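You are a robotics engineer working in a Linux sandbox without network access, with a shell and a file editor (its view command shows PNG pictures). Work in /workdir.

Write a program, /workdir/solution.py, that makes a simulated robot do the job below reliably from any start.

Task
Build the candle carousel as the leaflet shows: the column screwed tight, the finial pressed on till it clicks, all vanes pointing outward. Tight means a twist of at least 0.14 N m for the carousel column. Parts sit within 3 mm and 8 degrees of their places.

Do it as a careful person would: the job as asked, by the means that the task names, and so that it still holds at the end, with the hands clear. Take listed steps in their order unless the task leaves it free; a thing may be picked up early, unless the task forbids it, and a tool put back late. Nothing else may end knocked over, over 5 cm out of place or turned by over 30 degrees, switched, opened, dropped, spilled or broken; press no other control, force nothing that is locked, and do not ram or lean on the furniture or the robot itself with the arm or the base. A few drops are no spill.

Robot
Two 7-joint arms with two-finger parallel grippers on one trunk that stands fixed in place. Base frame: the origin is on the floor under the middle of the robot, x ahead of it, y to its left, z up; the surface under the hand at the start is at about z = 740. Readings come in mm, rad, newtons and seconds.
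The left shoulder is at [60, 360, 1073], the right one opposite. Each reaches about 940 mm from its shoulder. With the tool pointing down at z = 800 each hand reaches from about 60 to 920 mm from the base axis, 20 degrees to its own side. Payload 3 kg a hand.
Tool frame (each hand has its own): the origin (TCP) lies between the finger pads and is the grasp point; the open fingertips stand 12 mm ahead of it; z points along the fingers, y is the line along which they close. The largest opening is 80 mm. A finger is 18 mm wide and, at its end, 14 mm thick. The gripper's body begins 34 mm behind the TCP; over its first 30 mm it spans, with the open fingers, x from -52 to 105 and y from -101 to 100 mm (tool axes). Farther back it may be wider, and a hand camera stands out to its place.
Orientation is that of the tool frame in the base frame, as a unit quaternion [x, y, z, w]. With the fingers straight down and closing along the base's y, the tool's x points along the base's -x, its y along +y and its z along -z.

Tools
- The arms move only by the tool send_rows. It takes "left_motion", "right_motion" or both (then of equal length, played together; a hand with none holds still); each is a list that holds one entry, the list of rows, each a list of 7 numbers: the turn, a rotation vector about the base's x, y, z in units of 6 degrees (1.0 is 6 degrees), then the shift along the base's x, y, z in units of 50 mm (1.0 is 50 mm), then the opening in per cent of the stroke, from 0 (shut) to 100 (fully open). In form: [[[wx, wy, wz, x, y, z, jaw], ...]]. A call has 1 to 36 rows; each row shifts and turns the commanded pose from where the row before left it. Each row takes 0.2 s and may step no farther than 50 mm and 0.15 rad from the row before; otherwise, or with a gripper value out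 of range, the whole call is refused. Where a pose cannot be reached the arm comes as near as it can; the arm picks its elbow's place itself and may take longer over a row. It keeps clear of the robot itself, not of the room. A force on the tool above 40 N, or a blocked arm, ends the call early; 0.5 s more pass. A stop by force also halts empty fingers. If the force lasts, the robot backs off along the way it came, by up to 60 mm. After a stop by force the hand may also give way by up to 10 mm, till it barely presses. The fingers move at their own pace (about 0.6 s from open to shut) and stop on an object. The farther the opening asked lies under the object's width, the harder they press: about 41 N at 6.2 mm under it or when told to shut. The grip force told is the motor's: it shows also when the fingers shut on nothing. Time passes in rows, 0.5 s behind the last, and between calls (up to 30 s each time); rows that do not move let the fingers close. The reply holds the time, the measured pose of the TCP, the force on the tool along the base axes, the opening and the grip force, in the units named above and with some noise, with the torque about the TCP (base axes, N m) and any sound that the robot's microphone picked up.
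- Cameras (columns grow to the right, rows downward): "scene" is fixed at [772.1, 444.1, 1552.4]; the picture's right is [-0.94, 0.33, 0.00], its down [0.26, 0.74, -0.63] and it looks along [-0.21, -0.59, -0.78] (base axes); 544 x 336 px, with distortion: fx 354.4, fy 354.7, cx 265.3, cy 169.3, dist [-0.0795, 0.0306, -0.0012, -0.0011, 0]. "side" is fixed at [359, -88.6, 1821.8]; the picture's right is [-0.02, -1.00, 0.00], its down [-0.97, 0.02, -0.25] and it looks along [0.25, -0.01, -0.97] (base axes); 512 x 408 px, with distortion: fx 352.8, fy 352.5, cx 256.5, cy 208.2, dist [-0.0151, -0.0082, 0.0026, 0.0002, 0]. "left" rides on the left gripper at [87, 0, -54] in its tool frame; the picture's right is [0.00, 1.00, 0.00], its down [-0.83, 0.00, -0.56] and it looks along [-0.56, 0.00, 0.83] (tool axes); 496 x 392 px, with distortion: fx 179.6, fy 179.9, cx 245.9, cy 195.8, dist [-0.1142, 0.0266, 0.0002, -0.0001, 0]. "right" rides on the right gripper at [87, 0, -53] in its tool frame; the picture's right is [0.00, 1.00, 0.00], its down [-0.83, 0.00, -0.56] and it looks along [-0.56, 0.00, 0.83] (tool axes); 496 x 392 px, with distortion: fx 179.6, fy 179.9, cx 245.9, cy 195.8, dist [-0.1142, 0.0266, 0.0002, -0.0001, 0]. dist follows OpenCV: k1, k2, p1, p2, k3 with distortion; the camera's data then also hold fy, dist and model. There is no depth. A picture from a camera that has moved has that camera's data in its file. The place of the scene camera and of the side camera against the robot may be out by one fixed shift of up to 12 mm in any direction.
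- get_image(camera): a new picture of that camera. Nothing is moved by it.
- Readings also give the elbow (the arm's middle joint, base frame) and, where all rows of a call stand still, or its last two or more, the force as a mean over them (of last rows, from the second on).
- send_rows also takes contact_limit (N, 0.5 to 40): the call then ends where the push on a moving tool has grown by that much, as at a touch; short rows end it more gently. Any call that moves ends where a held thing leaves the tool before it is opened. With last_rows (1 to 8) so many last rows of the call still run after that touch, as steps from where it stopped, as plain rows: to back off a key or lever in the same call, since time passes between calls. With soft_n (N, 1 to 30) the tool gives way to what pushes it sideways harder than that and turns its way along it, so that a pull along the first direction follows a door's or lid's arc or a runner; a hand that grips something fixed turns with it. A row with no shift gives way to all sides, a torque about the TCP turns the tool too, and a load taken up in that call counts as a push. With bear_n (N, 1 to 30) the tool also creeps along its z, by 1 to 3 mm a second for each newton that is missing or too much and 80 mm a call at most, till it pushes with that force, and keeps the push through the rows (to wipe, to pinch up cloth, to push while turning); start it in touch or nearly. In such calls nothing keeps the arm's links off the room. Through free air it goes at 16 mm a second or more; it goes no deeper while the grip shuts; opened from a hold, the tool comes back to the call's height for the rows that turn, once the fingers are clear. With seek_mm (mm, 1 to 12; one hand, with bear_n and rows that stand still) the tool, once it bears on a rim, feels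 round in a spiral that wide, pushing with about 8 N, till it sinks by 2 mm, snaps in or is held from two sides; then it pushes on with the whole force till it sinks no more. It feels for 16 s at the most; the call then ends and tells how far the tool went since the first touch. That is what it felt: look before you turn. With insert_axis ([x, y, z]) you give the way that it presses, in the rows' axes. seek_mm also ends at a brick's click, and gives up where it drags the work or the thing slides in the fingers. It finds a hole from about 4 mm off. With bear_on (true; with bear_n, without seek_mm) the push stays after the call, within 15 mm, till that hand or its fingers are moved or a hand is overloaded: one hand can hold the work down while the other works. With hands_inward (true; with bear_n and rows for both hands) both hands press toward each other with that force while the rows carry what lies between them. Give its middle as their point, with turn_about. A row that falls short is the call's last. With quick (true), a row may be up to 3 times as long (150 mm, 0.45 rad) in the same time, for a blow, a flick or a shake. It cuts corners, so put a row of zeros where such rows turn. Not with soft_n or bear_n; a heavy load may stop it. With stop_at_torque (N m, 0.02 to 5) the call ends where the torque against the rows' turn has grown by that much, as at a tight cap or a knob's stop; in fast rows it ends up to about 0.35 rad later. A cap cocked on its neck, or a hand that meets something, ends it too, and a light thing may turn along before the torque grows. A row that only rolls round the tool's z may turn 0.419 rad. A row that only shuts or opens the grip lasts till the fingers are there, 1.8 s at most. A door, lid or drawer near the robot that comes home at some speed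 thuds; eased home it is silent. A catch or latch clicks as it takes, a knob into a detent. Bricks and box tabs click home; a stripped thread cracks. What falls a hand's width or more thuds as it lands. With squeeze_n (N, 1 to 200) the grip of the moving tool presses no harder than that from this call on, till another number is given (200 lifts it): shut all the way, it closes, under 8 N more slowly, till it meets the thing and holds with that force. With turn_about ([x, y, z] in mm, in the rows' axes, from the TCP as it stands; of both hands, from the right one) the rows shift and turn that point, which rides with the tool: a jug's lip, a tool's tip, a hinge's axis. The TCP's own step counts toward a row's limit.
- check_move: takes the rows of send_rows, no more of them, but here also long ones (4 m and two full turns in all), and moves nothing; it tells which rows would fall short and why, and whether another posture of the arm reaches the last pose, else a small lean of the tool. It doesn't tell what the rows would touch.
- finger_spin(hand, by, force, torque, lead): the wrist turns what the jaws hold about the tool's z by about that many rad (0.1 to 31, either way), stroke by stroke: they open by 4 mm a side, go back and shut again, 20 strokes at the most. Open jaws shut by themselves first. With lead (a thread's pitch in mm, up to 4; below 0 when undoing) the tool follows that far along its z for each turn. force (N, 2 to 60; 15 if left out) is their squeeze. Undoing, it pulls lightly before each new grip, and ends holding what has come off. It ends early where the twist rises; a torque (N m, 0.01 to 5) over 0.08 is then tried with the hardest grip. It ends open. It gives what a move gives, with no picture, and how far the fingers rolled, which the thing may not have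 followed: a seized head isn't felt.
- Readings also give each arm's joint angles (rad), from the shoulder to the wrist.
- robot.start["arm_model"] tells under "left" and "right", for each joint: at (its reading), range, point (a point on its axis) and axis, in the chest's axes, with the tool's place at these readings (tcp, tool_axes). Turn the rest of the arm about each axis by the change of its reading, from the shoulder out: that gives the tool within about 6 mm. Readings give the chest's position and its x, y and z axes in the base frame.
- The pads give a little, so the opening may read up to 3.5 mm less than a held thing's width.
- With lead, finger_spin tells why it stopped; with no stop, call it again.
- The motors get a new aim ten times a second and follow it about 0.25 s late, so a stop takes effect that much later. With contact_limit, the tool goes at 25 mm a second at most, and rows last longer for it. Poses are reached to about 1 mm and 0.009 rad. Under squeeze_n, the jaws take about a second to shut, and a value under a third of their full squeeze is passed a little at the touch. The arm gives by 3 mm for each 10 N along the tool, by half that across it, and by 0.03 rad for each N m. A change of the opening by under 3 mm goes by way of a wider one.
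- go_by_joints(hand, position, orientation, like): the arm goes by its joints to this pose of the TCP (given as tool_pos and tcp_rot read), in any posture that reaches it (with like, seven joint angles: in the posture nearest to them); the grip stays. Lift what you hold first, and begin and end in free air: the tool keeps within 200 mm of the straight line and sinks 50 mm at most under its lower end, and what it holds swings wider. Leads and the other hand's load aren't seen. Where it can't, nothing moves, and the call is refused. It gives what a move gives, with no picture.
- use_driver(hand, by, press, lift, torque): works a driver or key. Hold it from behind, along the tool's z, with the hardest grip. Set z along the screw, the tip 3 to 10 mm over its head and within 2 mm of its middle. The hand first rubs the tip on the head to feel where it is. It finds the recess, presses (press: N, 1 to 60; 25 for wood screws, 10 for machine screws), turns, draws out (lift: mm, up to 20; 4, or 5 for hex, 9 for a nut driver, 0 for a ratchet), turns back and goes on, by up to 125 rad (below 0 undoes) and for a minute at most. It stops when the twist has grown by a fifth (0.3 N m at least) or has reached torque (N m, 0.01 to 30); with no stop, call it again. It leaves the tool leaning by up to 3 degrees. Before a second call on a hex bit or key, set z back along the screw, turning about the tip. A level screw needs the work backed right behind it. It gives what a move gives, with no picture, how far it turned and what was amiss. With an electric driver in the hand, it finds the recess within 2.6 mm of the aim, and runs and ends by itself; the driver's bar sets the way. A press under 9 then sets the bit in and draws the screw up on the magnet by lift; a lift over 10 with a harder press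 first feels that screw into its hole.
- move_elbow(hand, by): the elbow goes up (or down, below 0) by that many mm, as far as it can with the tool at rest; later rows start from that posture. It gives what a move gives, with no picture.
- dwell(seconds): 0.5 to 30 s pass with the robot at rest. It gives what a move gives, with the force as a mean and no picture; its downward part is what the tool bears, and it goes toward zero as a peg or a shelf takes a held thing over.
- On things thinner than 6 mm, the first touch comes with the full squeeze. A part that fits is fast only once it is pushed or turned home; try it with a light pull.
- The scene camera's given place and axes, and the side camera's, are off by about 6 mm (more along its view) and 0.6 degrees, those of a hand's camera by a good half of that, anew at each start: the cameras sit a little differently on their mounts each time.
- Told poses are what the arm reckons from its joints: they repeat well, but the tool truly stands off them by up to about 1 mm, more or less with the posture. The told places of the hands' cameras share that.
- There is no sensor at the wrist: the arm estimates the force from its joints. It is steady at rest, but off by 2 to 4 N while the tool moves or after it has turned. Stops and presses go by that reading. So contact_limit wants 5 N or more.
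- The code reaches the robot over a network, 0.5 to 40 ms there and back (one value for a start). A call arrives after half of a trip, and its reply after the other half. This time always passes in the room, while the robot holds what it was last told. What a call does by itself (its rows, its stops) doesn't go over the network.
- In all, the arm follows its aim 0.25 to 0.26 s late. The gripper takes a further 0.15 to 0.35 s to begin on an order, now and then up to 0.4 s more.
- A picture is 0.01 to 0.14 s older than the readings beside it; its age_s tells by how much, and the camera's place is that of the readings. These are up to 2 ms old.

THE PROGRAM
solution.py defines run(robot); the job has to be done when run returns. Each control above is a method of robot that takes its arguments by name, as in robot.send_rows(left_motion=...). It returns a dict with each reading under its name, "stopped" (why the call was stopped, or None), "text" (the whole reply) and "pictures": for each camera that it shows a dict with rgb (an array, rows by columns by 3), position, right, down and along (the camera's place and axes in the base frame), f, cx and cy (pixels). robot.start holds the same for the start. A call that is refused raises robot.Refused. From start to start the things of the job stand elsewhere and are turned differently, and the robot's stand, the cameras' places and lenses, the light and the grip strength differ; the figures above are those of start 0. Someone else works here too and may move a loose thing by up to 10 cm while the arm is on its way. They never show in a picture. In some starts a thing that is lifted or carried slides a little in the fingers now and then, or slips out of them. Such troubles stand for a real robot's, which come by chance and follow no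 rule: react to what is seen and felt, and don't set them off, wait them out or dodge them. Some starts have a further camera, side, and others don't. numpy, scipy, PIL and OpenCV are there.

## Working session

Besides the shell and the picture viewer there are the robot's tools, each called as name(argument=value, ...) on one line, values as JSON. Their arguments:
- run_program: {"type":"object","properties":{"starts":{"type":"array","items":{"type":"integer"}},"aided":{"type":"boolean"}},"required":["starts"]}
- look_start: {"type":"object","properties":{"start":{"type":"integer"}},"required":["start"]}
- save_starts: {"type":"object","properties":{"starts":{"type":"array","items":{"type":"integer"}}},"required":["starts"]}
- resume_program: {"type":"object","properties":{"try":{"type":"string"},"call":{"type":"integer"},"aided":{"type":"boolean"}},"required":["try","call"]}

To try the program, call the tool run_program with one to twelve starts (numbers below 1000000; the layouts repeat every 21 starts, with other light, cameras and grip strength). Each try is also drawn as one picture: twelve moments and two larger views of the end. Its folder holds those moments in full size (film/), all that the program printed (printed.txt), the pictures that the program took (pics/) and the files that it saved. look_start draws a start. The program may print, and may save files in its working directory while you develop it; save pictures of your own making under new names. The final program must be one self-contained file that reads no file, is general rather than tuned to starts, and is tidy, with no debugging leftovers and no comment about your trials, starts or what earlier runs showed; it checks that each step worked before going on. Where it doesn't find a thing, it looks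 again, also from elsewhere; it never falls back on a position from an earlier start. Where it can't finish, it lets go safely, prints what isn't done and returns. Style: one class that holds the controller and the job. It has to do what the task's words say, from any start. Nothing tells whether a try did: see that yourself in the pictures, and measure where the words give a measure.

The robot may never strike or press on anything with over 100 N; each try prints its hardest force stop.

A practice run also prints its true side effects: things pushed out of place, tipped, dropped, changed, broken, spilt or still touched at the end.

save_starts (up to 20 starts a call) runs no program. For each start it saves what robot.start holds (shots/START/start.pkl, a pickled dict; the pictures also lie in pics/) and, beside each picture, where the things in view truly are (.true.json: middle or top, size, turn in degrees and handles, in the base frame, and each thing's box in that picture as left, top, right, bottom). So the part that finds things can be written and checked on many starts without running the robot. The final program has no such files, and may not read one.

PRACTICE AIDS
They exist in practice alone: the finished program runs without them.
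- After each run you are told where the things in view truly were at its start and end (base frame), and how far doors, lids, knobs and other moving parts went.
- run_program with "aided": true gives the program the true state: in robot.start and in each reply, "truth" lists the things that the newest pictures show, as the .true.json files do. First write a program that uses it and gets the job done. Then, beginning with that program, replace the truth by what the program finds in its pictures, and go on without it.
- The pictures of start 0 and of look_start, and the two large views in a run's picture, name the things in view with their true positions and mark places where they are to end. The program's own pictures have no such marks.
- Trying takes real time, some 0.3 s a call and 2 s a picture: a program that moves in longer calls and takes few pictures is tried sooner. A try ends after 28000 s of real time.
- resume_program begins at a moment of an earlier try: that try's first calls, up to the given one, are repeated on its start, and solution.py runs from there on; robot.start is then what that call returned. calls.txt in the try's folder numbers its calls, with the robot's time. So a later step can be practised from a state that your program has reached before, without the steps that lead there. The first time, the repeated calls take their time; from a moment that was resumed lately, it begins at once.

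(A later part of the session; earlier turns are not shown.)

```bash
cd /workdir && cat src/20_vision*
```

```text
    # ------------------------------------------------------------------ vision

    def develop(self, hand, picture):
        """A picture with its camera's true place and with what may stand in its way."""
        axes = np.transpose([picture[key] for key in ("right", "down", "along")])
        tool = self.pose(hand)
        tool[:3, :3] = Rotation.from_matrix(axes @ CAMERA_MOUNT[:3, :3].T).as_matrix()
        other = OTHER[hand]
        blinds = [(tool, solid(box(*part.T), 100)) for part in gripper(self.opening(hand))[:5]]
        blinds += [(self.pose(other), solid(box(*part.T), 100)) for part in gripper(self.opening(other))]
        rgb = np.float32(picture["rgb"] / 255)
        return Record(hand=hand, rgb=rgb, tints=tints(rgb), tool=tool, blinds=blinds,
                      pose=tool @ self.camera[hand], dist=picture["dist"],
                      focal=np.array([picture["f"], picture["fy"]]), centre=np.array([picture["cx"], picture["cy"]]))

    def look(self, hand):
        return self.develop(hand, self.call("get_image", camera=hand)["pictures"][hand])

    def calibrate(self, hand, view):
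        """Find how the camera sits on its mount from where it sees the hand's own dark pads."""
        half = self.opening(hand) / 2
        sides = np.array([[1, 1, 1], [1, -1, 1]])[:, None]
        on = [(9, 7.5, -3), (9, 7.5, 2), (9, 7.5, 8), (9, 3, 8), (-6, 3, -4.5), (-6, 7, -4.5), (0, 7, -4.5)]
        beside = [(9, 11, -3), (9, 11, 2), (9, 11, 8), (9, 4, 13), (9, 7, 13), (-10, 4, -6.5), (-10, 7, -6.5)]
        trials = box(np.arange(-8, 9), np.arange(-8, 9), np.arange(-12, 13, 2))
        light = np.log(cv2.GaussianBlur(view.rgb.mean(2), (0, 0), 1) + 0.04)
        dark, bright = (sample(light, project(view, apply(view.tool, trials[:, None] + (
            (points + half * Y) * sides).reshape(-1, 3)))).mean(1) for points in (on, beside))
        edges = [((x, y, z), Y, X, X) for x, z in ((7.3, 11), (-9, -5.08)) for y in np.linspace(3.5, 7, 5)]
        edges += [((9, 9.3, z), Z, X, X) for z in np.linspace(-3, 7, 10)]
        edges = np.array(edges, float) + [half * Y, 0 * Y, 0 * Y, 0 * Y]
        edges = np.concatenate([edges, edges * [1, -1, 1]])
        pads = Record(contrast="table", solids=[], edges=edges, owner=np.zeros(len(edges)),
                      tinted=np.zeros(len(edges), bool), middle=np.zeros(3))
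        seen = Record(kind=pads, pose=view.tool @ shift(trials[np.argmax(bright - dark)]))
        self.fit(seen, [Record(**{**vars(view), "blinds": []})], [9, 9, 9, 1e-5, 1e-5, 1e-5], (3, 2, 1.5, 1.5))
        self.camera[hand] = shift(-apply(inverse(view.tool), seen.pose[:3, 3])) @ self.camera[hand]

    def square_cameras(self, views, things):
        """Turn each camera about its pads until all views agree on where the things stand."""
        slopes, errors = [np.eye(6) * 60], [np.zeros(6)]
        for thing in things:
            pose, rows = thing.pose, []
            for view in views:
                self.fit(thing, [view], RESTING, (4, 2, 1.5))
                middle = apply(thing.pose, thing.kind.middle)
                ray = middle - view.pose[:3, 3]
                if self.judge(thing, [view]).score > 0.6 and unit(ray)[2] < -0.6:
                    swing = np.cross(view.tool[:3, :3].T, middle - view.tool[:3, 3])
                    swing = (swing - swing[:, 2:] * ray / ray[2])[:, :2].T
                    rows.append(np.c_[swing * (view.hand == "left"), swing * (view.hand == "right"), -middle[:2]])
                thing.pose = pose
            if rows:
                rows = np.vstack(rows - np.mean(rows, axis=0))
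                slopes.append(rows[:, :6])
                errors.append(rows[:, 6])
        slopes, errors = np.vstack(slopes), np.concatenate(errors)
        turns = least_squares(lambda x: slopes @ x / 400 - errors, np.zeros(6), loss="soft_l1", f_scale=0.5).x / 400
        for hand, rotation in zip(HANDS, turns.reshape(2, 3)):
            self.camera[hand] = turn(rotation) @ self.camera[hand]
        for view in views:
            view.pose = view.tool @ self.camera[view.hand]

    def blinds(self, view, ignored):
        return view.blinds + [(thing.pose, part) for thing in self.things if thing is not ignored
                              for part in thing.kind.solids]

    def in_sight(self, view, points, ignored=None):
        pixels = project(view, points)
        seen = np.all((pixels > 4) & (pixels < np.array(view.rgb.shape[1::-1]) - 5), 1)
        for pose, part in self.blinds(view, ignored):
            if seen.any():
                back = inverse(pose)
                seen[seen] = ~screened(apply(back, view.pose[:3, 3]), apply(back, points[seen]), part, 0.5)
        return seen

    def edges(self, thing, view):
        """The thing's edges that the view shows, with normals in the picture that point outward."""
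        kind, eye = thing.kind, apply(inverse(thing.pose), view.pose[:3, 3])
        points, tangents, first, second = np.moveaxis(kind.edges, 1, 0)
        rays = unit(eye - points)
        facing = np.sum(rays * first, 1), np.sum(rays * second, 1)
        outline = facing[0] * facing[1] <= 0
        sharp = (np.sum(first * second, 1) < 0.6) | (kind.owner >= len(kind.solids))
        shown = outline | (sharp & (np.minimum(*facing) > 0.2))
        for i, part in enumerate(kind.solids):
            others = shown & (kind.owner != i)
            shown[others] = ~screened(eye, points[others] + 0.3 * rays[others], part, -0.1)
            if i in kind.owner[kind.tinted]:
                outline[others] &= ~screened(eye, points[others] - 200 * rays[others], part, -0.1)
        outline &= kind.tinted
        expected = np.sum(shown & outline)
        shown[shown] = self.in_sight(view, apply(thing.pose, points[shown] + 2 * rays[shown]), thing)
        outward = np.cross(tangents, rays)
        tangents = tangents * np.where(np.sum(outward * (first + second), 1) < 0, -1, 1)[:, None]
        points, ahead = apply(thing.pose, points[shown]), apply(thing.pose, (points + 0.1 * tangents)[shown])
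        pixels = project(view, points)
        normals = unit(project(view, ahead) - pixels)[:, ::-1] * [-1, 1]
        return Record(points=points, pixels=pixels, normals=normals, outline=outline[shown], expected=expected,
                      marked=kind.owner[shown] >= len(kind.solids))

    def fit(self, thing, views, slack, reaches=(6, 6, 3, 3, 1.5, 1.5), axes=np.eye(3)):
        """Move a thing's pose until its edges lie on those of the pictures.

        slack tells how far it may shift along and turn about each of the axes.
        """
        scale = np.kron(np.eye(2), axes) * slack
        gone = np.zeros(6)
        for reach in reaches:
            middle = apply(thing.pose, thing.kind.middle)
            rows = [np.zeros((0, 7))]
            for view in views:
                edges = self.edges(thing, view)
                if len(edges.points):
                    offset, contrast = strongest_edges(view, edges, reach, thing.kind.contrast)
                    moved = project(view, edges.points[:, None] + 0.1 * np.eye(3)) - edges.pixels[:, None]
                    slope = 10 * np.sum(moved * edges.normals[:, None], 2)
                    slope = np.c_[slope, np.cross(edges.points - middle, slope)] @ scale
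                    rows.append(np.c_[slope, offset][contrast > 0.08])
            slopes, offsets, step = np.vstack(rows)[:, :6], np.vstack(rows)[:, 6], np.zeros(6)
            for width in (reach, reach / 2, reach / 3, reach / 4, reach / 4):
                weights = 1 / (width ** 2 + (offsets - slopes @ step) ** 2) / 4
                step = np.linalg.solve(slopes.T @ (slopes * weights[:, None]) + np.eye(6),
                                       slopes.T @ (weights * offsets) - gone)
            gone += step
            move, rotation = (scale @ step).reshape(2, 3)
            thing.pose = shift(middle + move) @ turn(rotation) @ shift(-middle) @ thing.pose

    def judge(self, thing, views):
        """How well the pictures bear a pose out: by colour, by edges, and by the marks alone."""
        colour, edge, marked, expected = [], [], [], []
        for view in views:
            edges = self.edges(thing, view)
            expected.append(edges.expected)
            if len(edges.points):
                pixels, normals = edges.pixels[edges.outline], edges.normals[edges.outline]
                tint = view.tints[thing.kind.contrast]
                colour += list(ramp(sample(tint, pixels - 1.2 * normals) - sample(tint, pixels + 2.2 * normals), 0, 1))
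                offset, contrast = strongest_edges(view, edges, 1.5, thing.kind.contrast)
                found = ramp(contrast, 0.04, 0.2) * (1 - ramp(np.abs(offset), 0.3, 1.2))
                edge += list(found[edges.outline])
                marked += list(found[edges.marked])
        count = max(len(colour), 0.5 * max(expected), 1)
        return Record(colour=sum(colour) / count, edge=sum(edge) / count, marks=sum(marked) / max(len(marked), 10),
                      score=(sum(colour) + sum(edge)) / count / 2)

    def covered(self, view, things=()):
        """The pixels taken up by the hands and by the given things."""
        mask = np.zeros(view.rgb.shape[:2], np.uint8)
        for pose, part in view.blinds + [(thing.pose, part) for thing in things for part in thing.kind.solids]:
            points = part.corners
            if len(points) == 8:
                points = np.linspace(points[:, None], points[None], 17).reshape(-1, 3)
            points = apply(pose, points)
            points = points[unit(points - view.pose[:3, 3]) @ view.pose[:3, 2] > 0.3]
            if len(points) > 2:
                cv2.fillConvexPoly(mask, cv2.convexHull(np.int32(project(view, points) * 8)), 1, shift=3)
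        return cv2.dilate(mask, np.ones((3, 3), np.uint8)) > 0

    def beyond_table(self, view):
        """The pixels whose rays miss the table."""
        height, width = view.rgb.shape[:2]
        spots = onto_level(view, box(np.arange(4, height, 8), np.arange(4, width, 8), [0])[:, 1::-1], TABLE)
        missed = KDTree(self.table).query(spots)[0].reshape(len(range(4, height, 8)), -1) > 10
        return cv2.resize(np.float32(missed), (width, height)) > 0.5

    def misfit(self, kind, poses, fields):
        """A rough cost for many poses: the corners should lie in the colour, the outermost on its border."""
        points = np.einsum("nij,kj->nki", poses[:, :3, :3], kind.core) + poses[:, None, :3, 3]
        total = np.maximum(0, TABLE - 2 - points[..., 2].min(1)) / 5
        for view, field in fields:
            pixels = project(view, points).astype(np.float32)
            outside, inside, hidden = np.moveaxis(sample(field, pixels, 1.0), -1, 0)
            extreme = np.argmax(pixels @ COMPASS, 1)
            loose = np.take_along_axis((inside + outside) * (1 - hidden), extreme, 1).mean(1)
            total = total + ((outside - 0.7) * (1 - hidden)).mean(1) + loose
        return total

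    def clues(self, kind, views, area, tumbled):
        """Where unexplained colour of a kind may stand in the area, and each view's distances to its borders."""
        rest = np.mean([apply(rest, kind.middle)[2] for rest in kind.rests])
        heights = TABLE + (np.arange(6, 190, 6) if tumbled else np.array([rest]))
        fields, seeds = [], [np.zeros((0, 3))]
        for view in views:
            alike = [thing for thing in self.things if thing.kind.tint == kind.tint or thing.kind is LEAFLET]
            hidden = self.covered(view, alike) | self.beyond_table(view)
            mask = (view.tints[kind.tint] > 0.5) & ~hidden
            mask &= ~(self.covered(view, self.loose(BASE)) & (view.tints["brown"] > 0.1))
            pixels = np.argwhere(cv2.blur(np.float32(mask), (3, 3)) > 0.6)[::2, ::-1]
            if not len(pixels):
                continue
            spots = np.vstack([onto_level(view, pixels, height) for height in heights])
            seeds.append(spots[area(spots)])
            if len(seeds[-1]):
                size = 0.15 * kind.size * view.focal[0] / np.median(norm(seeds[-1] - view.pose[:3, 3]))
                outside, inside = (np.minimum(cv2.distanceTransform(np.uint8(side), cv2.DIST_L2, 3) / size, 1)
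                                   for side in (~(mask | hidden), mask))
                fields.append((view, np.dstack([outside, inside, np.float32(hidden)])))
        seeds = thin(np.vstack(seeds), kind.size / (12 if tumbled else 6))
        if tumbled and len(seeds):
            outside, _, hidden = np.moveaxis([sample(field, project(view, seeds), 1.0) for view, field in fields], -1, 0)
            seeds = seeds[(np.sum((outside < 0.1) & (hidden < 0.5), 0) > 1) & (np.max(outside * (1 - hidden), 0) < 0.4)]
        return seeds, fields

    def discover(self, kind, views, area, tumbled, misses):
        """A new thing of a kind where area(points) holds, or None. Unless tumbled, it rests on the table.

        Poor matches are added to misses, and their places aren't tried again.
        """
        seeds, fields = self.clues(kind, views, area, tumbled)
        for _ in range(12 - len(misses)):
            for miss in misses:
                seeds = seeds[norm(seeds[:, :2] - miss.seed[:2]) > kind.size / 3]
            if not len(seeds):
                break
            thing = self.best_match(kind, seeds, fields, tumbled)
            if not area(apply(thing.pose, kind.middle)) or apply(thing.pose, kind.corners)[:, 2].min() < TABLE - 4:
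                thing.score = 0.0
            if thing.score > PLAUSIBLE:
                return thing
            misses.append(thing)
        return None

    def best_match(self, kind, seeds, fields, tumbled):
        """Try many poses about the most promising seed, improve them by chance steps, and fit the best."""
        if tumbled:
            places = seeds[self.random.integers(len(seeds), size=6000)]
            poses = np.tile(np.eye(4), (len(places), 1, 1))
            poses[:, :3, :3] = Rotation.random(len(places), self.random).as_matrix()
            poses[:, :3, 3] = places - poses[:, :3, :3] @ kind.middle
        else:
            rests = np.array([turn(Z * yaw) @ rest for rest in kind.rests
                              for yaw in (deg(np.arange(0, 360, 20)) if kind.fold in (1, 2) else [0])])
            rests[:, :2, 3] = -(rests[:, :2, :3] @ kind.middle)
            places = np.repeat(seeds * [1, 1, 0] + TABLE * Z, len(rests), 0)
            poses = np.tile(rests, (len(seeds), 1, 1))
            poses[:, :3, 3] += places
        costs = self.misfit(kind, poses, fields)
        first = np.argmin(costs)
        guess = apply(poses[first], kind.core)
        fields = sorted(fields, key=lambda pair: (sample(pair[1], project(pair[0], guess), 1.0)[:, 2].mean() - 1)
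                        / norm(pair[0].pose[:3, 3] - places[first]))[:4]
        near = norm(places - places[first]) < 0.5 * kind.size
        poses = poses[near][np.argsort(costs[near])[:240]]
        freedom = np.ones(6) if tumbled else np.array([1, 1, 0, 0, 0, 1.0])
        poses = self.climb(lambda trials: self.misfit(kind, trials, fields), poses, kind.middle,
                           freedom * np.repeat([0.05 * kind.size, 0.25], 3), 2 if tumbled else 1)
        views, matches = [view for view, _ in fields], []
        for pose in poses:
            if len(matches) < 4 and all(apart(kind, pose, match.first) > 0.12 * kind.size for match in matches):
                match = Record(kind=kind, pose=pose, first=pose, seed=places[first], tumbled=tumbled)
                self.fit(match, views, FREE if tumbled else RESTING, (4, 3, 2, 1.5))
                match.score = self.judge(match, views).score
                matches.append(match)
        best = max(matches, key=lambda match: match.score)
        self.try_reversed(best, views, FREE if tumbled else RESTING)
        return best

    def try_reversed(self, thing, views, slack):
        """A vane looks much the same with tenon and top exchanged; turn it over if that fits better."""
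        if thing.kind is not VANE or (thing.pose[2, 2] > 0.99 and slack is not FREE):
            return False
        pose, score = thing.pose, self.judge(thing, views).score
        thing.pose = pose @ shift(0, 0, 48) @ turn(X * np.pi)
        self.fit(thing, views, slack, (4, 3, 2, 1.5))
        other = self.judge(thing, views).score
        if other > score and apply(thing.pose, VANE.corners)[:, 2].min() > TABLE - 4:
            thing.score = other
            return True
        thing.pose = pose
        return False

    def climb(self, cost, poses, pivot, stride, effort):
        """Lower the cost of poses by ever smaller chance steps, dropping the worse ones; the best come first."""
        for keep, size in ((240, 1), (120, 0.8), (60, 0.6), (40, 0.45), (24, 0.3), (16, 0.2), (16, 0.1)):
            poses = poses[np.argsort(cost(poses))[:keep]]
            for _ in range(effort):
                steps = self.random.normal(size=(len(poses), 720 * effort // keep, 6)) * size * stride
                steps[:, 0] = 0
                trials, steps = np.repeat(poses, steps.shape[1], 0), steps.reshape(-1, 6)
                trials[:, :3, 3] += trials[:, :3, :3] @ pivot + steps[:, :3]
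                trials[:, :3, :3] = Rotation.from_rotvec(steps[:, 3:]).as_matrix() @ trials[:, :3, :3]
                trials[:, :3, 3] -= trials[:, :3, :3] @ pivot
                best = np.argmin(cost(trials).reshape(len(poses), -1), 1)
                poses = trials.reshape(len(poses), -1, 4, 4)[np.arange(len(poses)), best]
        return poses[np.argsort(cost(poses))]

    def find_leaflet(self, views):
        """Find the standing leaflet by its three rows of three pictures on blank paper."""
        layers = [np.dstack([np.log(cv2.GaussianBlur(view.rgb.min(2), (0, 0), 1.5) + 0.04), np.float32(~self.covered(view))])
                  for view in views]
        pattern = PRINTS[:, None] + np.outer([0, -12, 12, -56, 56], Y)

        def cost(poses):
            points = np.einsum("nij,pkj->npki", poses[:, :3, :3], pattern) + poses[:, None, None, :3, 3]
            total, count = 0, 0
            for view, layer in zip(views, layers):
                light, seen = np.moveaxis(sample(layer, project(view, points)), -1, 0)
                contrast = np.tanh(2 * (light[..., 3:].min(2) - light[..., :3].mean(2)))
                total, count = total + np.sum(contrast * seen.min(2), 1), count + np.sum(seen.min(2), 1)
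            return -total / (count + 8)

        poses = np.array([shift(x, y, TABLE) @ turn(Z * yaw) for x, y, yaw in
                          box(np.arange(600, 1050, 18), np.arange(-600, 400, 18), deg([-12, 0, 12]))])
        pose = self.climb(cost, poses, np.zeros(3), [10, 10, 0, 0, 0, 0.06], 1)[0]
        return Record(kind=LEAFLET, pose=pose, score=-cost(pose[None])[0])


    def map_table(self, views):
        """Note the table's extent; returns points in all that stands on it, where no view sees through to the table."""
        grid = box(np.arange(200, 1100, 10), np.arange(-900, 700, 10), TABLE + np.array([0, 10, 30, 50, 70]))
        grid, votes = grid.reshape(90, 160, 5, 3), 0
        for view in views:
            table = cv2.morphologyEx(view.tints["table"], cv2.MORPH_OPEN, np.ones((11, 11), np.uint8))
            free = np.float32(~self.covered(view))
            votes = votes + sample(np.dstack([table * free, free]), project(view, grid))
        clear, seen = np.moveaxis(votes, -1, 0)
        _, labels = cv2.connectedComponents(np.uint8(clear[..., 0] > 0.5 * seen[..., 0] + 0.1))
        cells = np.argwhere(labels == np.argmax(np.bincount(labels[labels > 0])))
        table = cv2.fillConvexPoly(np.zeros(labels.shape, np.uint8), cv2.convexHull(np.int32(cells[:, ::-1])), 1)
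        table = cv2.erode(table, np.ones((5, 5), np.uint8), borderValue=0) > 0
        self.table = grid[table, 0]
        filled = np.logical_and.accumulate((clear < 0.5) & (seen > 1.5), axis=2) & table[..., None]
        return grid[:, :, 1:][filled[..., 1:]]
```

```bash
cd /workdir && cat src/30_plan* src/40_find*
```

```text
    # ---------------------------------------------------------------- planning

    def obstacles(self, hand, *ignored, alone=False):
        """Points on all that a hand must keep off; the other hand is among them unless alone."""
        points = [apply(thing.pose, thing.kind.skin) for thing in without(self.things, self.held[hand], *ignored)]
        points += [apply(leaflet.pose, WALL) for leaflet in self.loose(LEAFLET)]
        if not alone:
            points.append(apply(self.pose(OTHER[hand]), gripper_skin(self.opening(OTHER[hand]))))
        return np.vstack(points + [self.clutter])

    def load(self, hand):
        """What the hand holds, as boxes in the tool frame."""
        if not self.held[hand]:
            return None
        parts = [apply(inverse(self.held[hand].hold), part.corners) for part in self.held[hand].kind.solids]
        return np.array([[corners.min(0), corners.max(0)] for corners in parts])

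    def arm_gap(self, hand, joints, points):
        """The room left round the forearm and the wrist."""
        tool, pivots, axes = self.forward(hand, joints)
        forearm = np.linspace(pivots[3], pivots[4], 7)[2:, None] + np.outer([-55, 0, 55], axes[5])
        centres = np.vstack([forearm.reshape(-1, 3), apply(tool, [-200 * Z, -235 * Z])])
        points = points[points[:, 2] > centres[:, 2].min() - 100]
        return min(norm(points[:, None] - centres).min(initial=200), centres[:, 2].min() - TABLE) - 58

    def choose(self, hand, options, points, further=None):
        """The best option whose tool pose the hand can reach from its hover without touching anything, or None.

        further(option) gives what an option costs later on, or None where it leads nowhere.
        """
        def guess(option):
            return option.cost + 0.15 * norm(difference(self.aim[hand], option.tool)[1])

        near = [option for option in options if max(norm(apply(pose, -207 * Z) - self.shoulder(hand))
                                                    for pose in (option.tool, option.hover)) < REACH]
        best, successes = None, 0
        for cost, option in sorted(((guess(option), option) for option in near), key=lambda pair: pair[0]):
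            if best and (cost + 0.3 > best.total or successes > 7):
                break
            fingers, body = np.min([gaps(pose, option.opening, points)
                                    for pose in np.linspace(option.tool, option.hover, 3)], 0)
            cost += 0.25 * max(0, 4 - fingers) + 0.08 * max(0, 15 - body)
            if min(fingers, body) < 0 or (best and cost + 0.3 > best.total):
                continue
            for joints in self.postures(hand, option.tool):
                hovering = self.solve(hand, option.hover, joints)
                if hovering is not None and min(self.arm_gap(hand, posture, points) for posture in (joints, hovering)) > 0:
                    later = further(option) if further else 0
                    if later is not None:
                        total = cost + later + self.strain(hand, joints)
                        successes += 1
                        if not best or total < best.total:
                            best = Record(**vars(option), joints=hovering, total=total)
                    break
        return best

    def route(self, hand, goal, joints, floor):
        """The stops of the lowest clear way by the joints to a goal, or None. It crosses no lower than floor."""
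        points, load = self.obstacles(hand), self.load(hand)
        ends = (self.aim[hand], self.joints(hand)), (goal, joints)

        def room(posture):
            tool = self.forward(hand, posture)[0]
            return tool[:3, 3], min(*gaps(tool, self.opening(hand), points, load, TABLE + 10),
                                    self.arm_gap(hand, posture, points))

        def clear(start, end):
            count = np.abs(end[1] - start[1]).max() / 0.05 + norm(end[0][:3, 3] - start[0][:3, 3]) / 20
            for posture in np.linspace(start[1], end[1], int(count) + 2):
                point, gap = room(posture)
                if gap < min(14, *(spare - 1.5 + 0.15 * norm(point - place) for place, spare in tight)):
                    return False
            return True

        def raised(pose, posture, height):
            if height < pose[2, 3] + 10:
                return []
            for inward in (0, 40, 100):
                higher = shift(inward * bearing(heading(self.shoulder(hand) - pose[:3, 3])) + (height - pose[2, 3]) * Z) @ pose
                solved = self.solve(hand, higher, posture)
                if solved is not None:
                    return [(higher, solved)]
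            return []

        tight = [room(posture) for _, posture in ends]
        lowest = max(floor, min(pose[2, 3] for pose, _ in ends))
        for height in lowest + np.array([0, 30, 60, 100, 140, 180, 230, 290, 360]):
            first, second = (raised(*end, height) for end in ends)
            for vias in ([first + second] if floor else [first, second, first + second]):
                stops = [ends[0], *vias, ends[1]]
                if all(clear(*leg) for leg in zip(stops, stops[1:])):
                    return stops[1:]
        return None

    def travel(self, hand, goal, joints, floor=0):
        if norm(goal[:3, 3] - self.aim[hand][:3, 3]) < 2 and np.abs(joints - self.joints(hand)).max() < 0.05:
            return
        stops = self.route(hand, goal, joints, floor)
        if stops is None and not self.is_parked(hand) and norm(goal[:3, 3] - PARKING[hand]) > 20:
            self.park(hand)
            stops = self.route(hand, goal, joints, floor)
        if stops is None:
            raise RuntimeError(f"the {hand} hand has no clear way")
        for stop in stops:
            self.swing(hand, *stop)

    def is_parked(self, hand):
        return norm(self.aim[hand][:3, 3] - PARKING[hand]) < 20

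    def park(self, hand):
        if not self.is_parked(hand):
            goal = fingers_down(PARKING[hand])
            self.travel(hand, goal, self.postures(hand, goal)[0])

    def free_spots(self):
        """A few roomy places on the table that both hands reach, away from the carousel: (cost, point)."""
        spots = self.table[(self.table[:, 0] > 370) & (self.table[:, 0] < 720)]
        known = [apply(thing.pose, thing.kind.skin) for thing in without(self.things, *self.held.values())]
        room = KDTree(np.vstack(known + [self.clutter])[:, :2]).query(spots[:, :2])[0]
        far = np.max([norm(spots[:, :2] - self.shoulder(hand)[:2]) for hand in HANDS], 0)
        costs = (np.maximum(0, 85 - room) / 15 + np.maximum(0, far - 660) / 60
                 + np.maximum(0, 290 - norm(spots - self.base.thing.pose[:3, 3])) / 60 + (room < 45) * 99)
        found = []
        while len(found) < 5 and costs.min() < 99:
            found.append((costs.min(), spots[np.argmin(costs)]))
            costs[norm(spots - found[-1][1]) < 70] = 99
        return found

    # --------------------------------------------------- knowing where things are

    def riders(self, thing):
        """The parts that are mounted on a thing, and those on them."""
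        direct = [place.thing for place in self.places if place.thing and place.on.thing is thing]
        return direct + [rider for part in direct for rider in self.riders(part)]

    def shove(self, thing, pose):
        """Note a thing's new pose, for all that it bears and for the hand that holds it."""
        change = pose @ inverse(thing.pose)
        for part in [thing] + self.riders(thing):
            part.pose = change @ part.pose
        for hand in HANDS:
            if self.held[hand] is thing:
                thing.hold = inverse(pose) @ self.pose(hand)

    def loose(self, *kinds):
        mounted = [place.thing for place in self.places]
        return [thing for thing in without(self.things, *mounted) if any(thing.kind is kind for kind in kinds)]

    def glimpse(self, thing, views, slack):
        """Refine a thing's pose; returns whether it is there, in the last view too."""
        before = thing.pose
        self.fit(thing, views, slack)
        score = min(self.judge(thing, views).score, self.judge(thing, views[-1:]).score + 0.1)
        found, thing.pose = thing.pose, before
        if score > PLAUSIBLE:
            self.shove(thing, found)
        return score > PLAUSIBLE

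    def locate(self, thing, views, slack):
        if not self.glimpse(thing, views, slack):
            thing.score = 0.0
            raise RuntimeError(f"the {thing.kind.name} isn't where it was")

    def orient(self, thing, views, most=180):
        """Turn a round thing, by so many degrees at most, until its openings and what it bears agree with the views."""
        start, riders = thing.pose, [part for part in self.riders(thing) if part.kind is HOLDER or part.kind is VANE]
        views = sorted(views, key=lambda view: -len(self.edges(thing, view).points))[:3]

        def agreement(angle):
            self.shove(thing, start @ turn(Z * angle))
            return (self.judge(thing, views).marks + sum(self.judge(part, views).colour for part in riders)
                    - 0.02 * abs(angle))

        most = min(most, 180 if riders else 180 // thing.kind.fold)
        self.shove(thing, start @ turn(Z * max(deg(np.arange(-most, most, 3)), key=agreement)))
        self.glimpse(thing, sorted(views, key=lambda view: self.judge(thing, [view]).score), RESTING)

    def overview(self, stations, twist):
        views = []
        for hand, x, y, yaw in stations:
            self.park(OTHER[hand])
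            goal = viewpoint(np.array([x, y, 1130.0]), 0, deg(yaw) + twist, deg(68))
            for joints in self.postures(hand, goal)[:1]:
                self.travel(hand, goal, joints, floor=1030)
                views.append(self.look(hand))
        return views

    def lacking(self, kind):
        """How many parts of a kind are still to be found."""
        wanted = sum(place.kind is kind and not place.thing for place in self.places) if kind.grasps else 1
        return wanted - len(self.loose(kind))

    def gather(self, kind, views):
        """Find the things of a kind that are lacking; failing that, note where they may be."""
        def area(points):
            return (np.abs(points[..., 0] - 630) < 380) & (points[..., 1] < 340)

        doubtful = []
        for tumbled in (False, True) if kind.grasps else (False,):
            misses = []
            while self.lacking(kind) > 0 and (thing := self.discover(kind, views, area, tumbled, misses)):
                self.things.append(thing)
            doubtful += misses
        for thing in sorted(doubtful, key=lambda thing: -thing.score):
            middles = [apply(other.pose, kind.middle) for other in [thing] + self.loose(kind)]
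            if self.lacking(kind) > 0 and thing.score > 0.25 and np.sum(norm(middles - middles[0]) < 40) == 1:
                self.things.append(thing)

    def explain_clutter(self):
        known = KDTree(np.vstack([apply(thing.pose, thing.kind.skin)[:, :2] for thing in self.things]))
        self.clutter = self.clutter[known.query(self.clutter[:, :2])[0] > 30]

    def survey(self, twist=0.0):
        """Look over the whole table and find all the parts that aren't mounted yet."""
        views = self.overview(NEAR_VIEWS, twist)
        self.things = without(self.things, *self.loose(LEAFLET)) + [self.find_leaflet(views)]
        views += self.overview(FAR_VIEWS, twist)
        self.clutter = self.map_table(views)
        parts = HUB, COLUMN, HOLDER, TEALIGHT, FINIAL
        self.things = without(self.things, *self.loose(*parts, VANE))
        for kind in (BASE, RACK, *parts):
            self.gather(kind, views)
        if not self.base.thing:
            if not self.loose(BASE):
                raise RuntimeError("the base isn't in sight")
            self.square_cameras(views, self.loose(BASE, HUB, HOLDER, TEALIGHT))
            for thing in self.loose(BASE, RACK, *parts):
                self.fit(thing, views, FREE if thing.tumbled else RESTING)
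                thing.score = self.judge(thing, views).score
            self.orient(self.loose(BASE)[0], views)
            self.base.thing = self.loose(BASE)[0]
        self.gather(VANE, views)
        self.explain_clutter()

    def peer(self, thing, earlier):
        """Look at a thing's place from close by, from another side than in the earlier views."""
        place = apply(thing.pose, thing.kind.middle)
        top = max(apply(part.pose, part.kind.corners)[:, 2].max() for part in [thing] + self.riders(thing))
        distance = 190 + 1.2 * (top - place[2])
        hand = "left" if place[1] > 60 else "right"
        self.park(OTHER[hand])
        options, around = [], place + box([-20, 20], [-20, 20], [5])
        for yaw, elevation, farther in itertools.product(deg(np.arange(0, 360, 30)), deg([56, 72, 42]), (0, 70, 150)):
            tool = viewpoint(place, distance + farther, yaw, elevation)
            eye = (tool @ CAMERA_MOUNT)[:3, 3]
            alike = max([unit(eye - place) @ unit(view.pose[:3, 3] - place) for view in earlier], default=0)
            hidden = np.any([screened(apply(inverse(other.pose), eye), apply(inverse(other.pose), around), part, 0)
                             for other in without(self.things, thing, *self.riders(thing))
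                             if norm(other.pose[:3, 3] - place) < 300 for part in other.kind.solids] + [around[:, 0] < 0], 0)
            options.append(Record(tool=tool, hover=tool, opening=self.opening(hand),
                                  cost=farther / 100 + abs(elevation - 1) + 12 * max(0, alike - 0.7) + 3 * hidden.mean()))
        option = self.choose(hand, options, self.obstacles(hand))
        if not option:
            raise RuntimeError(f"there is no view of the {thing.kind.name}")
        self.travel(hand, option.tool, option.joints, floor=top + 40)
        return self.look(hand)

    def search(self, thing):
        """Look for a thing round its last place, from ever more sides; returns the views, or None if it isn't there."""
        place, views, best = apply(thing.pose, thing.kind.middle), [], None

        def area(points):
            return norm(points[..., :2] - place[:2]) < 190

        for _ in range(4):
            views.append(self.peer(thing, views))
            known, self.things = self.things, without(self.things, thing, *self.riders(thing))
            for tumbled in (False, True) if thing.kind is not BASE else (False,):
                if len(views) > 1 and not (best and best.score > SURE + 0.1):
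                    found = self.discover(thing.kind, views, area, tumbled, [])
                    if found and (not best or found.score > best.score + 0.04):
                        best = found
            self.things = known
            if best and best.score > SURE:
                break
        if not best:
            return None
        if thing.kind is BASE:
            best.pose[:3, :3] = thing.pose[:3, :3]
        self.shove(thing, best.pose)
        thing.score, thing.tumbled = max(best.score, SURE), best.tumbled
        self.explain_clutter()
        return views

    def find_carousel(self):
        """Find the base again with all that is on it, and how it and the hub are turned."""
        views = self.search(self.base.thing)
        if not views:
            raise RuntimeError("the base isn't in sight")
        self.orient(self.base.thing, views)
        for place in self.places:
            if place.thing and place.kind is HUB:
                self.orient(place.thing, views)
            if place.thing:
                place.thing.score = 1.0

    def next_part(self, kind):
        """A loose part whose pose is sure; one that is in doubt is looked for first, as it may be in the way."""
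        for attempt in range(4):
            for thing in self.loose(kind):
                if thing.score < SURE and not self.search(thing):
                    self.things = without(self.things, thing)
            if self.loose(kind):
                break
            self.survey(twist=0.5 * attempt)
        if not self.loose(kind):
            raise RuntimeError(f"no {kind.name} is in sight")
        return min(self.loose(kind), key=lambda thing: norm(thing.pose[:2, 3] - self.base.thing.pose[:2, 3]))
```

```bash
cd /workdir && cat src/50_handle* src/60_job* src/90_run*
```

```text
    # ---------------------------------------------------------------- handling

    def glance(self, hand, *offsets):
        """Pictures from where the hand is and from the offsets (tool axes) that are free."""
        start, points, views = self.aim[hand], self.obstacles(hand), [self.look(hand)]
        for offset in offsets:
            goal = start @ shift(offset)
            joints = self.solve(hand, goal, self.joints(hand))
            if (joints is not None and self.arm_gap(hand, joints, points) > 0
                    and min(gaps(goal, self.opening(hand), points, self.load(hand))) > 3):
                self.line(hand, goal)
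                views.append(self.look(hand))
        return views

    def grasp_options(self, thing, grasps):
        options = []
        for grasp in grasps:
            tool = thing.pose @ grasp.pose
            options.append(Record(grasp=grasp, tool=tool, hover=tool @ shift(0, 0, -55), opening=grasp.opening,
                                  cost=grasp.cost + np.arccos(np.clip(-tool[2, 2], -1, 1))))
        return options

    def take(self, hand, thing, option):
        """Go to a thing, measure it from the hover and again between the fingers, and grip it."""
        grasp = option.grasp
        self.grip(hand, grasp.opening)
        self.travel(hand, option.hover, option.joints)
        free = thing.tumbled or thing is self.held[OTHER[hand]]
        slack = FREE if free else ROCKING if thing.kind is VANE else RESTING
        views = self.glance(hand, *([(0, 35, -10), (0, -35, -10)] if free else []))
        self.locate(thing, views, slack)
        if not self.held[OTHER[hand]] and self.try_reversed(thing, views, slack):
            raise RuntimeError("the vane lies the other way round")
        self.line(hand, thing.pose @ grasp.pose @ shift(0, 0, -45))
        for _ in range(3):
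            touched = self.line(hand, thing.pose @ grasp.pose, 25, contact_limit=7)
            views.append(self.look(hand))
            self.locate(thing, views, slack)
            off = inverse(thing.pose @ grasp.pose) @ self.pose(hand)
            if abs(off[0, 3]) < 1.2 and abs(off[1, 3]) < 1.5 and abs(off[2, 3]) < 1.5:
                break
            if touched and abs(off[1, 3]) > 3:
                raise RuntimeError(f"the fingers landed on the {thing.kind.name}")
        if norm(off[:3, 3]) > 4:
            thing.score = 0.0
            raise RuntimeError(f"the fingers don't get round the {thing.kind.name}")
        self.grip(hand, 0)
        if not grasp.width - 6 < self.opening(hand) < grasp.width + 6:
            thing.score = 0.0
            raise RuntimeError(f"the grip on the {thing.kind.name} is {self.opening(hand):.0f} mm wide")
        off = inverse(thing.pose @ grasp.pose) @ self.pose(hand) if not self.held[OTHER[hand]] else off
        thing.grasp = grasp
        thing.hold = grasp.pose @ shift(off[0, 3], 0, off[2, 3]) @ turn(Y * np.arcsin(off[0, 2]))
        self.held[hand], self.held[OTHER[hand]] = thing, None

    def lose(self, hand):
        thing, self.held[hand] = self.held[hand], None
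        thing.pose = shift(0, 0, TABLE + 15 - apply(thing.pose, thing.kind.middle)[2]) @ thing.pose
        thing.score = 0.0
        return thing

    def check_hold(self, hand):
        """See that the hand still holds its thing, and whether that has slid or turned in the fingers."""
        thing, view = self.held[hand], self.look(hand)
        if self.opening(hand) < 0.6 * thing.grasp.width:
            raise RuntimeError(f"the {self.lose(hand).kind.name} slipped out")
        before = view.tool @ inverse(thing.hold)

        def match(way, length, slack, handicap):
            thing.pose = shift(way * length) @ before
            self.fit(thing, [view], slack, axes=frame(np.zeros(3), way, view.tool[:3, 1])[:3, :3])
            return self.judge(thing, [view]).score - handicap, thing.pose

        ahead, across = view.tool[:3, 2], view.tool[:3, 1]
        matches = [match(ahead, 0, [0.15, 0.1, 0.1, 0.003, 0.003, 0.003], 0)]
        for slack, handicap in (([0.15, 0.1, 4, 0.003, 0.003, 0.003], 0.05), ([0.5, 0.1, 4, 0.003, 0.2, 0.003], 0.1)):
            if max(score for score, _ in matches) < 0.8:
                matches += [match(way, length, slack, handicap) for length in (0, 3, 6, 9)
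                            for way in (ahead, unit(across * across[2] - Z))]
        score, pose = max(matches, key=lambda pair: pair[0])
        thing.pose = self.pose(hand) @ inverse(inverse(pose) @ view.tool if score > PLAUSIBLE else thing.hold)
        self.shove(thing, thing.pose)

    def pick(self, hand, thing, option):
        self.park(OTHER[hand])
        self.take(hand, thing, option)
        if self.line(hand, shift(0, 0, 25) @ self.aim[hand], 40, contact_limit=15):
            self.let_go(hand, 5)
            thing.score = 0.0
            raise RuntimeError(f"the {thing.kind.name} is caught")

    def let_go(self, hand, play, back=55):
        """Stop pressing, open the fingers by play on each side, and draw back."""
        if norm(self.pose(hand)[:3, 3] - self.aim[hand][:3, 3]) > 1:
            self.line(hand, self.pose(hand), 20)
        self.held[hand] = None
        self.grip(hand, min(80, self.opening(hand) + 2 + 2 * play))
        self.line(hand, self.aim[hand] @ shift(0, 0, -back), 100)

    def put_down(self, hand):
        """Lay what the hand holds on a free spot, in its usual way of resting if that can be."""
        thing = self.held[hand]
        as_held = frame(np.zeros(3), thing.pose[:3, 2], thing.pose[:3, 1])
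        options = []
        for cost, attitude in [(0, rest) for rest in thing.kind.rests[:2]] + [(4, as_held)]:
            middle, bottom = apply(attitude, thing.kind.middle), apply(attitude, thing.kind.corners)[:, 2].min()
            for (crowding, spot), yaw in itertools.product(self.free_spots(), deg(np.arange(0, 360, 30))):
                tool = shift(spot) @ turn(Z * yaw) @ shift(-middle[0], -middle[1], 2 - bottom) @ attitude @ thing.hold
                options.append(Record(tool=tool, hover=shift(0, 0, 25) @ tool, opening=self.opening(hand) + 12,
                                      cost=cost + crowding + norm(spot - self.aim[hand][:3, 3]) / 500))
        self.park(OTHER[hand])
        option = self.choose(hand, options, self.obstacles(hand))
        if not option:
            raise RuntimeError(f"there is no place to put the {thing.kind.name} down")
        self.travel(hand, option.hover, option.joints)
        self.line(hand, shift(0, 0, -5) @ option.tool, 15, contact_limit=6)
        self.let_go(hand, 5)
        thing.score = 0.0

    def set_aside(self, thing):
        """Move a thing, gripped in any way by either hand, to where it can be taken properly."""
        for hand in sorted(HANDS, key=lambda hand: norm(thing.pose[:3, 3] - self.shoulder(hand))):
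            option = self.choose(hand, self.grasp_options(thing, thing.kind.grasps), self.obstacles(hand, alone=True))
            if option:
                self.pick(hand, thing, option)
                return self.put_down(hand)
        thing.score = 0.0
        raise RuntimeError(f"no hand gets at the {thing.kind.name}")

    def pass_on(self, giver, role):
        """Hand the held thing to the other hand, low over a free part of the table."""
        thing, taker = self.held[giver], OTHER[giver]
        options, spots = [], self.free_spots()
        for grasp in fitting(thing.kind, thing.hold, self.opening(giver), role):
            ways = {giver: thing.hold[:3, 2], taker: grasp.pose[:3, 2]}
            local = frame((thing.hold[:3, 3] + grasp.pose[:3, 3]) / 2, ways["left"] - ways["right"],
                          ways["left"] + ways["right"] + 0.01 * thing.hold[:3, 0])
            for (crowding, spot), height, yaw, roll in itertools.product(spots, (100, 135, 180), (0, -25, 25), (0, -30, 30)):
                pose = frame(spot + height * Z, bearing(deg(yaw - 90)), -Z) @ turn(Z * deg(roll)) @ inverse(local)
                tool, meeting = pose @ thing.hold, pose @ grasp.pose
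                options.append(Record(tool=tool, hover=tool, opening=self.opening(giver),
                                      cost=crowding + height / 100 + abs(yaw) / 60 + abs(roll) / 60,
                                      taking=Record(grasp=grasp, tool=meeting, hover=meeting @ shift(0, 0, -65),
                                                    opening=grasp.opening, cost=0)))
        around = self.obstacles(taker, thing, alone=True)

        def taking(option):
            choice = self.choose(taker, [option.taking], around)
            return choice and choice.total

        option = self.choose(giver, options, self.obstacles(giver), taking)
        if not option:
            raise RuntimeError(f"the hands find no place to pass the {thing.kind.name}")
        self.travel(giver, option.tool, option.joints)
        self.check_hold(giver)
        option = self.choose(taker, self.grasp_options(thing, [option.taking.grasp]), around)
        if not option:
            raise RuntimeError(f"the {thing.kind.name} has turned away from the {taker} hand")
        self.take(taker, thing, option)
        self.let_go(giver, 7, back=75)

    # --------------------------------------------------------------------- job

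    def list_places(self):
        """The leaflet's steps: which kind of part goes where on which other."""
        def add(kind, on, offset):
            self.places.append(Record(kind=kind, on=on, offset=offset, thing=None))
            return self.places[-1]

        for holder in [add(HOLDER, self.base, recess) for recess in RECESSES]:
            add(TEALIGHT, holder, shift(0, 0, 2))
        column = add(COLUMN, self.base, shift(0, 0, BASE_TOP))
        hub = add(HUB, column, shift(0, 0, 117) @ turn(Z * deg(30)))
        add(FINIAL, hub, shift(0, 0, 36))
        for slot in SLOTS:
            add(VANE, hub, slot)

    def seat(self, place):
        return place.on.thing.pose @ place.offset

    def next_place(self):
        """The next empty place; for a vane the slot that points most to the left of the right arm's way."""
        empty = [place for place in self.places if not place.thing]
        if empty and empty[0].kind is VANE:
            way = bearing(heading(self.base.thing.pose[:3, 3] - self.shoulder("right")) + deg(120))
            return max(empty, key=lambda place: self.seat(place)[:3, 0] @ way)
        return empty[0] if empty else None

    def seating(self, hand, place, hold, width):
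        """The best way for a hand with this hold on a part to bring it to its place, or None."""
        options, kind = [], place.kind
        for yaw in np.linspace(0, 2 * np.pi, kind.fold or 18, endpoint=False):
            tool = self.seat(place) @ shift(0, 0, SEATS[kind.name].stop + 2) @ turn(Z * yaw) @ hold
            options.append(Record(yaw=yaw, tool=tool, hover=shift(0, 0, 50) @ tool, opening=width + 10, cost=0))
        beside = self.riders(place.on.thing) if kind is VANE else []
        return self.choose(hand, options, self.obstacles(hand, *beside, *self.loose(kind), alone=True))

    def plan_pick(self, hand, thing, place, *more):
        """The best grasp of a part from which the hand can go on to mount it, or None."""
        costs = {}

        def further(option):
            grasp = option.grasp
            if grasp.family not in costs:
                if thing.kind is not VANE:
                    seating = self.seating(hand, place, grasp.pose, grasp.width)
                    costs[grasp.family] = seating and seating.total
                elif stands_in_hand(grasp.pose):
                    costs[grasp.family] = 0
                else:
                    costs[grasp.family] = 1 if fitting(VANE, grasp.pose, grasp.width, "blade") else None
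            return costs[grasp.family]

        roles = ("top", "ends") if thing.kind is VANE else ("top", "side") if thing.kind is FINIAL else ("top",)
        grasps = [grasp for grasp in thing.kind.grasps if grasp.role in roles and grasp.square
                  and (thing.kind is not COLUMN or grasp.cost == 0)]
        points = np.vstack([self.obstacles(hand, alone=True), *more])
        return self.choose(hand, self.grasp_options(thing, grasps), points, further)

    def make_room(self):
        """Set aside the vanes that the finished carousel would shut in."""
        finished = apply(self.base.thing.pose, FINISHED.skin)
        for thing in self.loose(VANE):
            if not self.plan_pick("right", thing, None, finished):
                if thing.score < SURE and not self.search(thing):
                    self.things = without(self.things, thing)
                elif not self.plan_pick("right", thing, None, finished):
                    self.set_aside(thing)

    def fetch(self, place):
        """Get a part into a hand so that it can go to its place; returns that hand."""
        for _ in range(4):
            thing = self.next_part(place.kind)
            if self.is_seated(thing, place):
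                place.thing = thing
                return None
            plans = [(hand, self.plan_pick(hand, thing, place)) for hand in (["right"] if place.kind is VANE else HANDS)]
            plans = [(hand, plan) for hand, plan in plans if plan]
            if plans:
                hand, plan = min(plans, key=lambda pair: pair[1].total)
                self.pick(hand, thing, plan)
                break
            self.set_aside(thing)
        else:
            raise RuntimeError(f"the {place.kind.name} can't be gripped as its place needs")
        if place.kind is VANE and not stands_in_hand(thing.hold):
            self.pass_on("right", "blade")
            self.pass_on("left", "top")
            self.park("left")
        return hand

    def is_seated(self, thing, place):
        """Whether a part is in its place; the column may still have to be screwed down."""
        off = inverse(self.seat(place)) @ thing.pose
        turned = thing.kind is VANE and off[0, 0] < np.cos(deg(8))
        return (norm(off[:2, 3]) < 2.5 and -2.5 < off[2, 3] < (8 if thing.kind is COLUMN else 2.5)
                and off[2, 2] > np.cos(deg(7)) and not turned)

    def insert(self, hand, place):
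        """Bring the held part over its place, measure both, and lower it in; after a miss, feel beside."""
        thing, parent, seat = self.held[hand], place.on.thing, SEATS[place.kind.name]
        option = self.seating(hand, place, thing.hold, thing.grasp.width)
        if not option:
            raise RuntimeError(f"the {thing.kind.name} can't be brought to its place")
        self.travel(hand, option.hover, option.joints)
        aside = 0 if thing.kind is VANE else -30
        views = self.glance(hand, (aside, 35, 0), (aside, -35, 0))
        self.check_hold(hand)
        if thing.kind is VANE and not stands_in_hand(thing.hold):
            raise RuntimeError("the vane has slid too far in the fingers")
        self.locate(parent, views, ROCKING if parent.kind is HUB or parent.kind is COLUMN else RESTING)

        def goal(height, probe=(0, 0)):
            tool = self.seat(place) @ shift(0, 0, height) @ turn(Z * option.yaw) @ thing.hold
            across = unit(tool[:3, 1] * [1, 1, 0])
            return shift(probe[0] * np.cross(Z, across) + probe[1] * across) @ tool

        def height():
            return apply(inverse(self.seat(place)), thing.pose[:3, 3])[2]

        self.line(hand, goal(50))
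        self.line(hand, goal(seat.entry + 14), 60, contact_limit=8)
        self.sounds = ""
        for probe in PROBES:
            self.settle(hand, goal(seat.entry + 4, probe), 25)
            for force in (seat.force, seat.force + 5):
                self.line(hand, goal(seat.stop - 1 - force / 3, probe), 12, contact_limit=force)
                self.check_hold(hand)
                if "snap" in self.sounds if thing.kind is FINIAL else height() < seat.stop + seat.tolerance:
                    return
                if height() > seat.entry - 4.5 and thing.kind is not FINIAL:
                    break
            self.line(hand, shift(0, 0, seat.entry + 5 - height()) @ self.pose(hand), 25)
            self.check_hold(hand)
        self.line(hand, goal(50), 60)
        raise RuntimeError(f"the {thing.kind.name} doesn't go into its place")

    def roll(self, hand, angle, step, **options):
        count = int(np.ceil(abs(angle) / step))
        return count > 0 and self.rows(hand, [(self.aim[hand][:3, 2] * angle / count, np.zeros(3))] * count, **options)

    def screw(self, hand, place, free):
        """Turn the gripped column down until it is tight; for the first free rad it surely runs freely.

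        The hand presses so that the base stays. When the column is home, the twist grows until the fingers slip and
        sink on it or the base turns along; either takes well over the twist that is asked for.
        """
        base, (low, high) = self.base.thing, self.model[hand]["range"][6]
        sense = np.sign(self.forward(hand, self.joints(hand))[2][6] @ self.aim[hand][:3, 2])

        def room(way):
            joint = self.joints(hand)[6]
            return max(0.0, (high - joint if way * sense > 0 else joint - low) - 0.5)

        def press(depth):
            self.line(hand, shift(0, 0, self.pose(hand)[2, 3] - self.aim[hand][2, 3] - depth) @ self.aim[hand], 20)

        for _ in range(12):
            self.grip(hand, 0, squeeze=30)
            press(3.5 if free > 4 else 6)
            if free > 0.4:
                start = room(1)
                self.roll(hand, min(start, free), 0.25, stop_at_torque=0.4)
                free -= start - room(1)
            else:
                level, yaw = self.pose(hand)[2, 3], heading(base.pose[:3, 0])
                while room(1) > 0.3 and not self.tight:
                    self.roll(hand, 0.3, 0.15)
                    level -= 0.3 * PITCH
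                    self.orient(base, [self.look(hand)], most=24)
                    self.tight = level - self.pose(hand)[2, 3] > 2.2 or wrap(yaw - heading(base.pose[:3, 0])) > deg(9)
            press(0)
            if self.tight:
                return
            self.grip(hand, 40)
            self.roll(hand, -min(room(-1), 5.0), 0.41)
            self.glimpse(base, [self.look(hand)], RESTING)
            middle = apply(self.seat(place), (112 + max(0, free + 5) * PITCH) * Z)
            self.settle(hand, shift(middle - self.aim[hand][:3, 3]) @ self.aim[hand], 20)
        raise RuntimeError("the column doesn't get tight")

    def tighten(self, place):
        """Grip the column that stands on its stud, and screw it home."""
        grasps = [grasp for grasp in COLUMN.grasps if grasp.cost == 0]
        for hand in sorted(HANDS, key=lambda hand: norm(place.thing.pose[:3, 3] - self.shoulder(hand))):
            option = self.choose(hand, self.grasp_options(place.thing, grasps), self.obstacles(hand, alone=True))
            if option:
                self.park(OTHER[hand])
                self.take(hand, place.thing, option)
                self.held[hand] = None
                self.screw(hand, place, 0)
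                self.let_go(hand, 5)
                return self.confirm(hand, place)
        raise RuntimeError("no hand gets at the column")

    def index_hub(self, hand, place):
        """With the vane just put in, turn the hub on by a slot, and to where the leaflet shows it."""
        hub, centre = place.on.thing, place.on.thing.pose[:3, 3]
        angle = wrap(heading(self.seat(place.on)[:3, 0]) - heading(hub.pose[:3, 0]), deg(60))
        angle -= deg(60) if self.next_place() else 0
        if abs(angle) > deg(2):
            self.line(hand, shift(0, 0, self.pose(hand)[2, 3] + 1 - self.aim[hand][2, 3]) @ self.aim[hand], 20)
            turns = [shift(centre) @ turn(Z * part) @ shift(-centre) for part in np.linspace(0, angle, 12)]
            poses = [part @ self.aim[hand] for part in turns]
            self.rows(hand, [difference(*pair)[::-1] for pair in zip(poses, poses[1:])])
            self.shove(hub, turns[-1] @ hub.pose)

    def confirm(self, hand, place):
        """See that the part just let go sits in its place; otherwise it counts as loose again."""
        thing, views = place.thing, self.glance(hand, (-25, 35, 0))
        self.glimpse(self.base.thing if place.kind is HUB else place.on.thing, views,
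                     ROCKING if place.on.kind is HUB else RESTING)
        if not self.glimpse(thing, views, UPRIGHT if place.kind is COLUMN else ROCKING) or not self.is_seated(thing, place):
            place.thing, thing.score = None, 0.0
            raise RuntimeError(f"the {thing.kind.name} doesn't sit in its place")
        if place.kind is COLUMN:
            self.tight = self.tight and thing.pose[2, 3] - self.seat(place)[2, 3] < 1.5

    def mount(self, place):
        if place.kind is HUB and not self.tight:
            return self.tighten(place.on)
        hand = self.fetch(place)
        if hand is None:
            return
        self.insert(hand, place)
        place.thing, self.held[hand] = self.held[hand], None
        place.thing.pose, place.thing.tumbled = self.seat(place), False
        if place.kind is COLUMN:
            self.screw(hand, place, free=18)
        if place.kind is VANE:
            self.index_hub(hand, place)
        self.let_go(hand, 3 if place.kind is VANE else 5)
        self.confirm(hand, place)

    def recover(self):
        """Free both hands after a setback."""
        for hand in HANDS:
            if not self.held[hand] and not self.is_parked(hand):
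                self.let_go(hand, 4)
        for hand in HANDS:
            if self.held[hand]:
                self.line(hand, shift(0, 0, 15) @ self.aim[hand], 40)
                self.put_down(hand)

    def build(self):
        for hand in HANDS:
            self.calibrate(hand, self.develop(hand, self.robot.start["pictures"][hand]))
        self.list_places()
        roomy, troubled = False, False
        for _ in range(SETBACKS):
            try:
                if troubled:
                    self.recover()
                if not self.base.thing:
                    self.survey()
                if any(part.score < PLAUSIBLE for part in [self.base.thing] + self.riders(self.base.thing)):
                    self.find_carousel()
                if not roomy:
                    roomy = True
                    self.make_room()
                while place := self.next_place():
                    self.mount(place)
                for hand in HANDS:
                    self.park(hand)
                print("The carousel is built.")
                return
            except RuntimeError as setback:
                print(f"Setback: {setback}.")
                troubled = True


def run(robot):
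    Carousel(robot).build()
```

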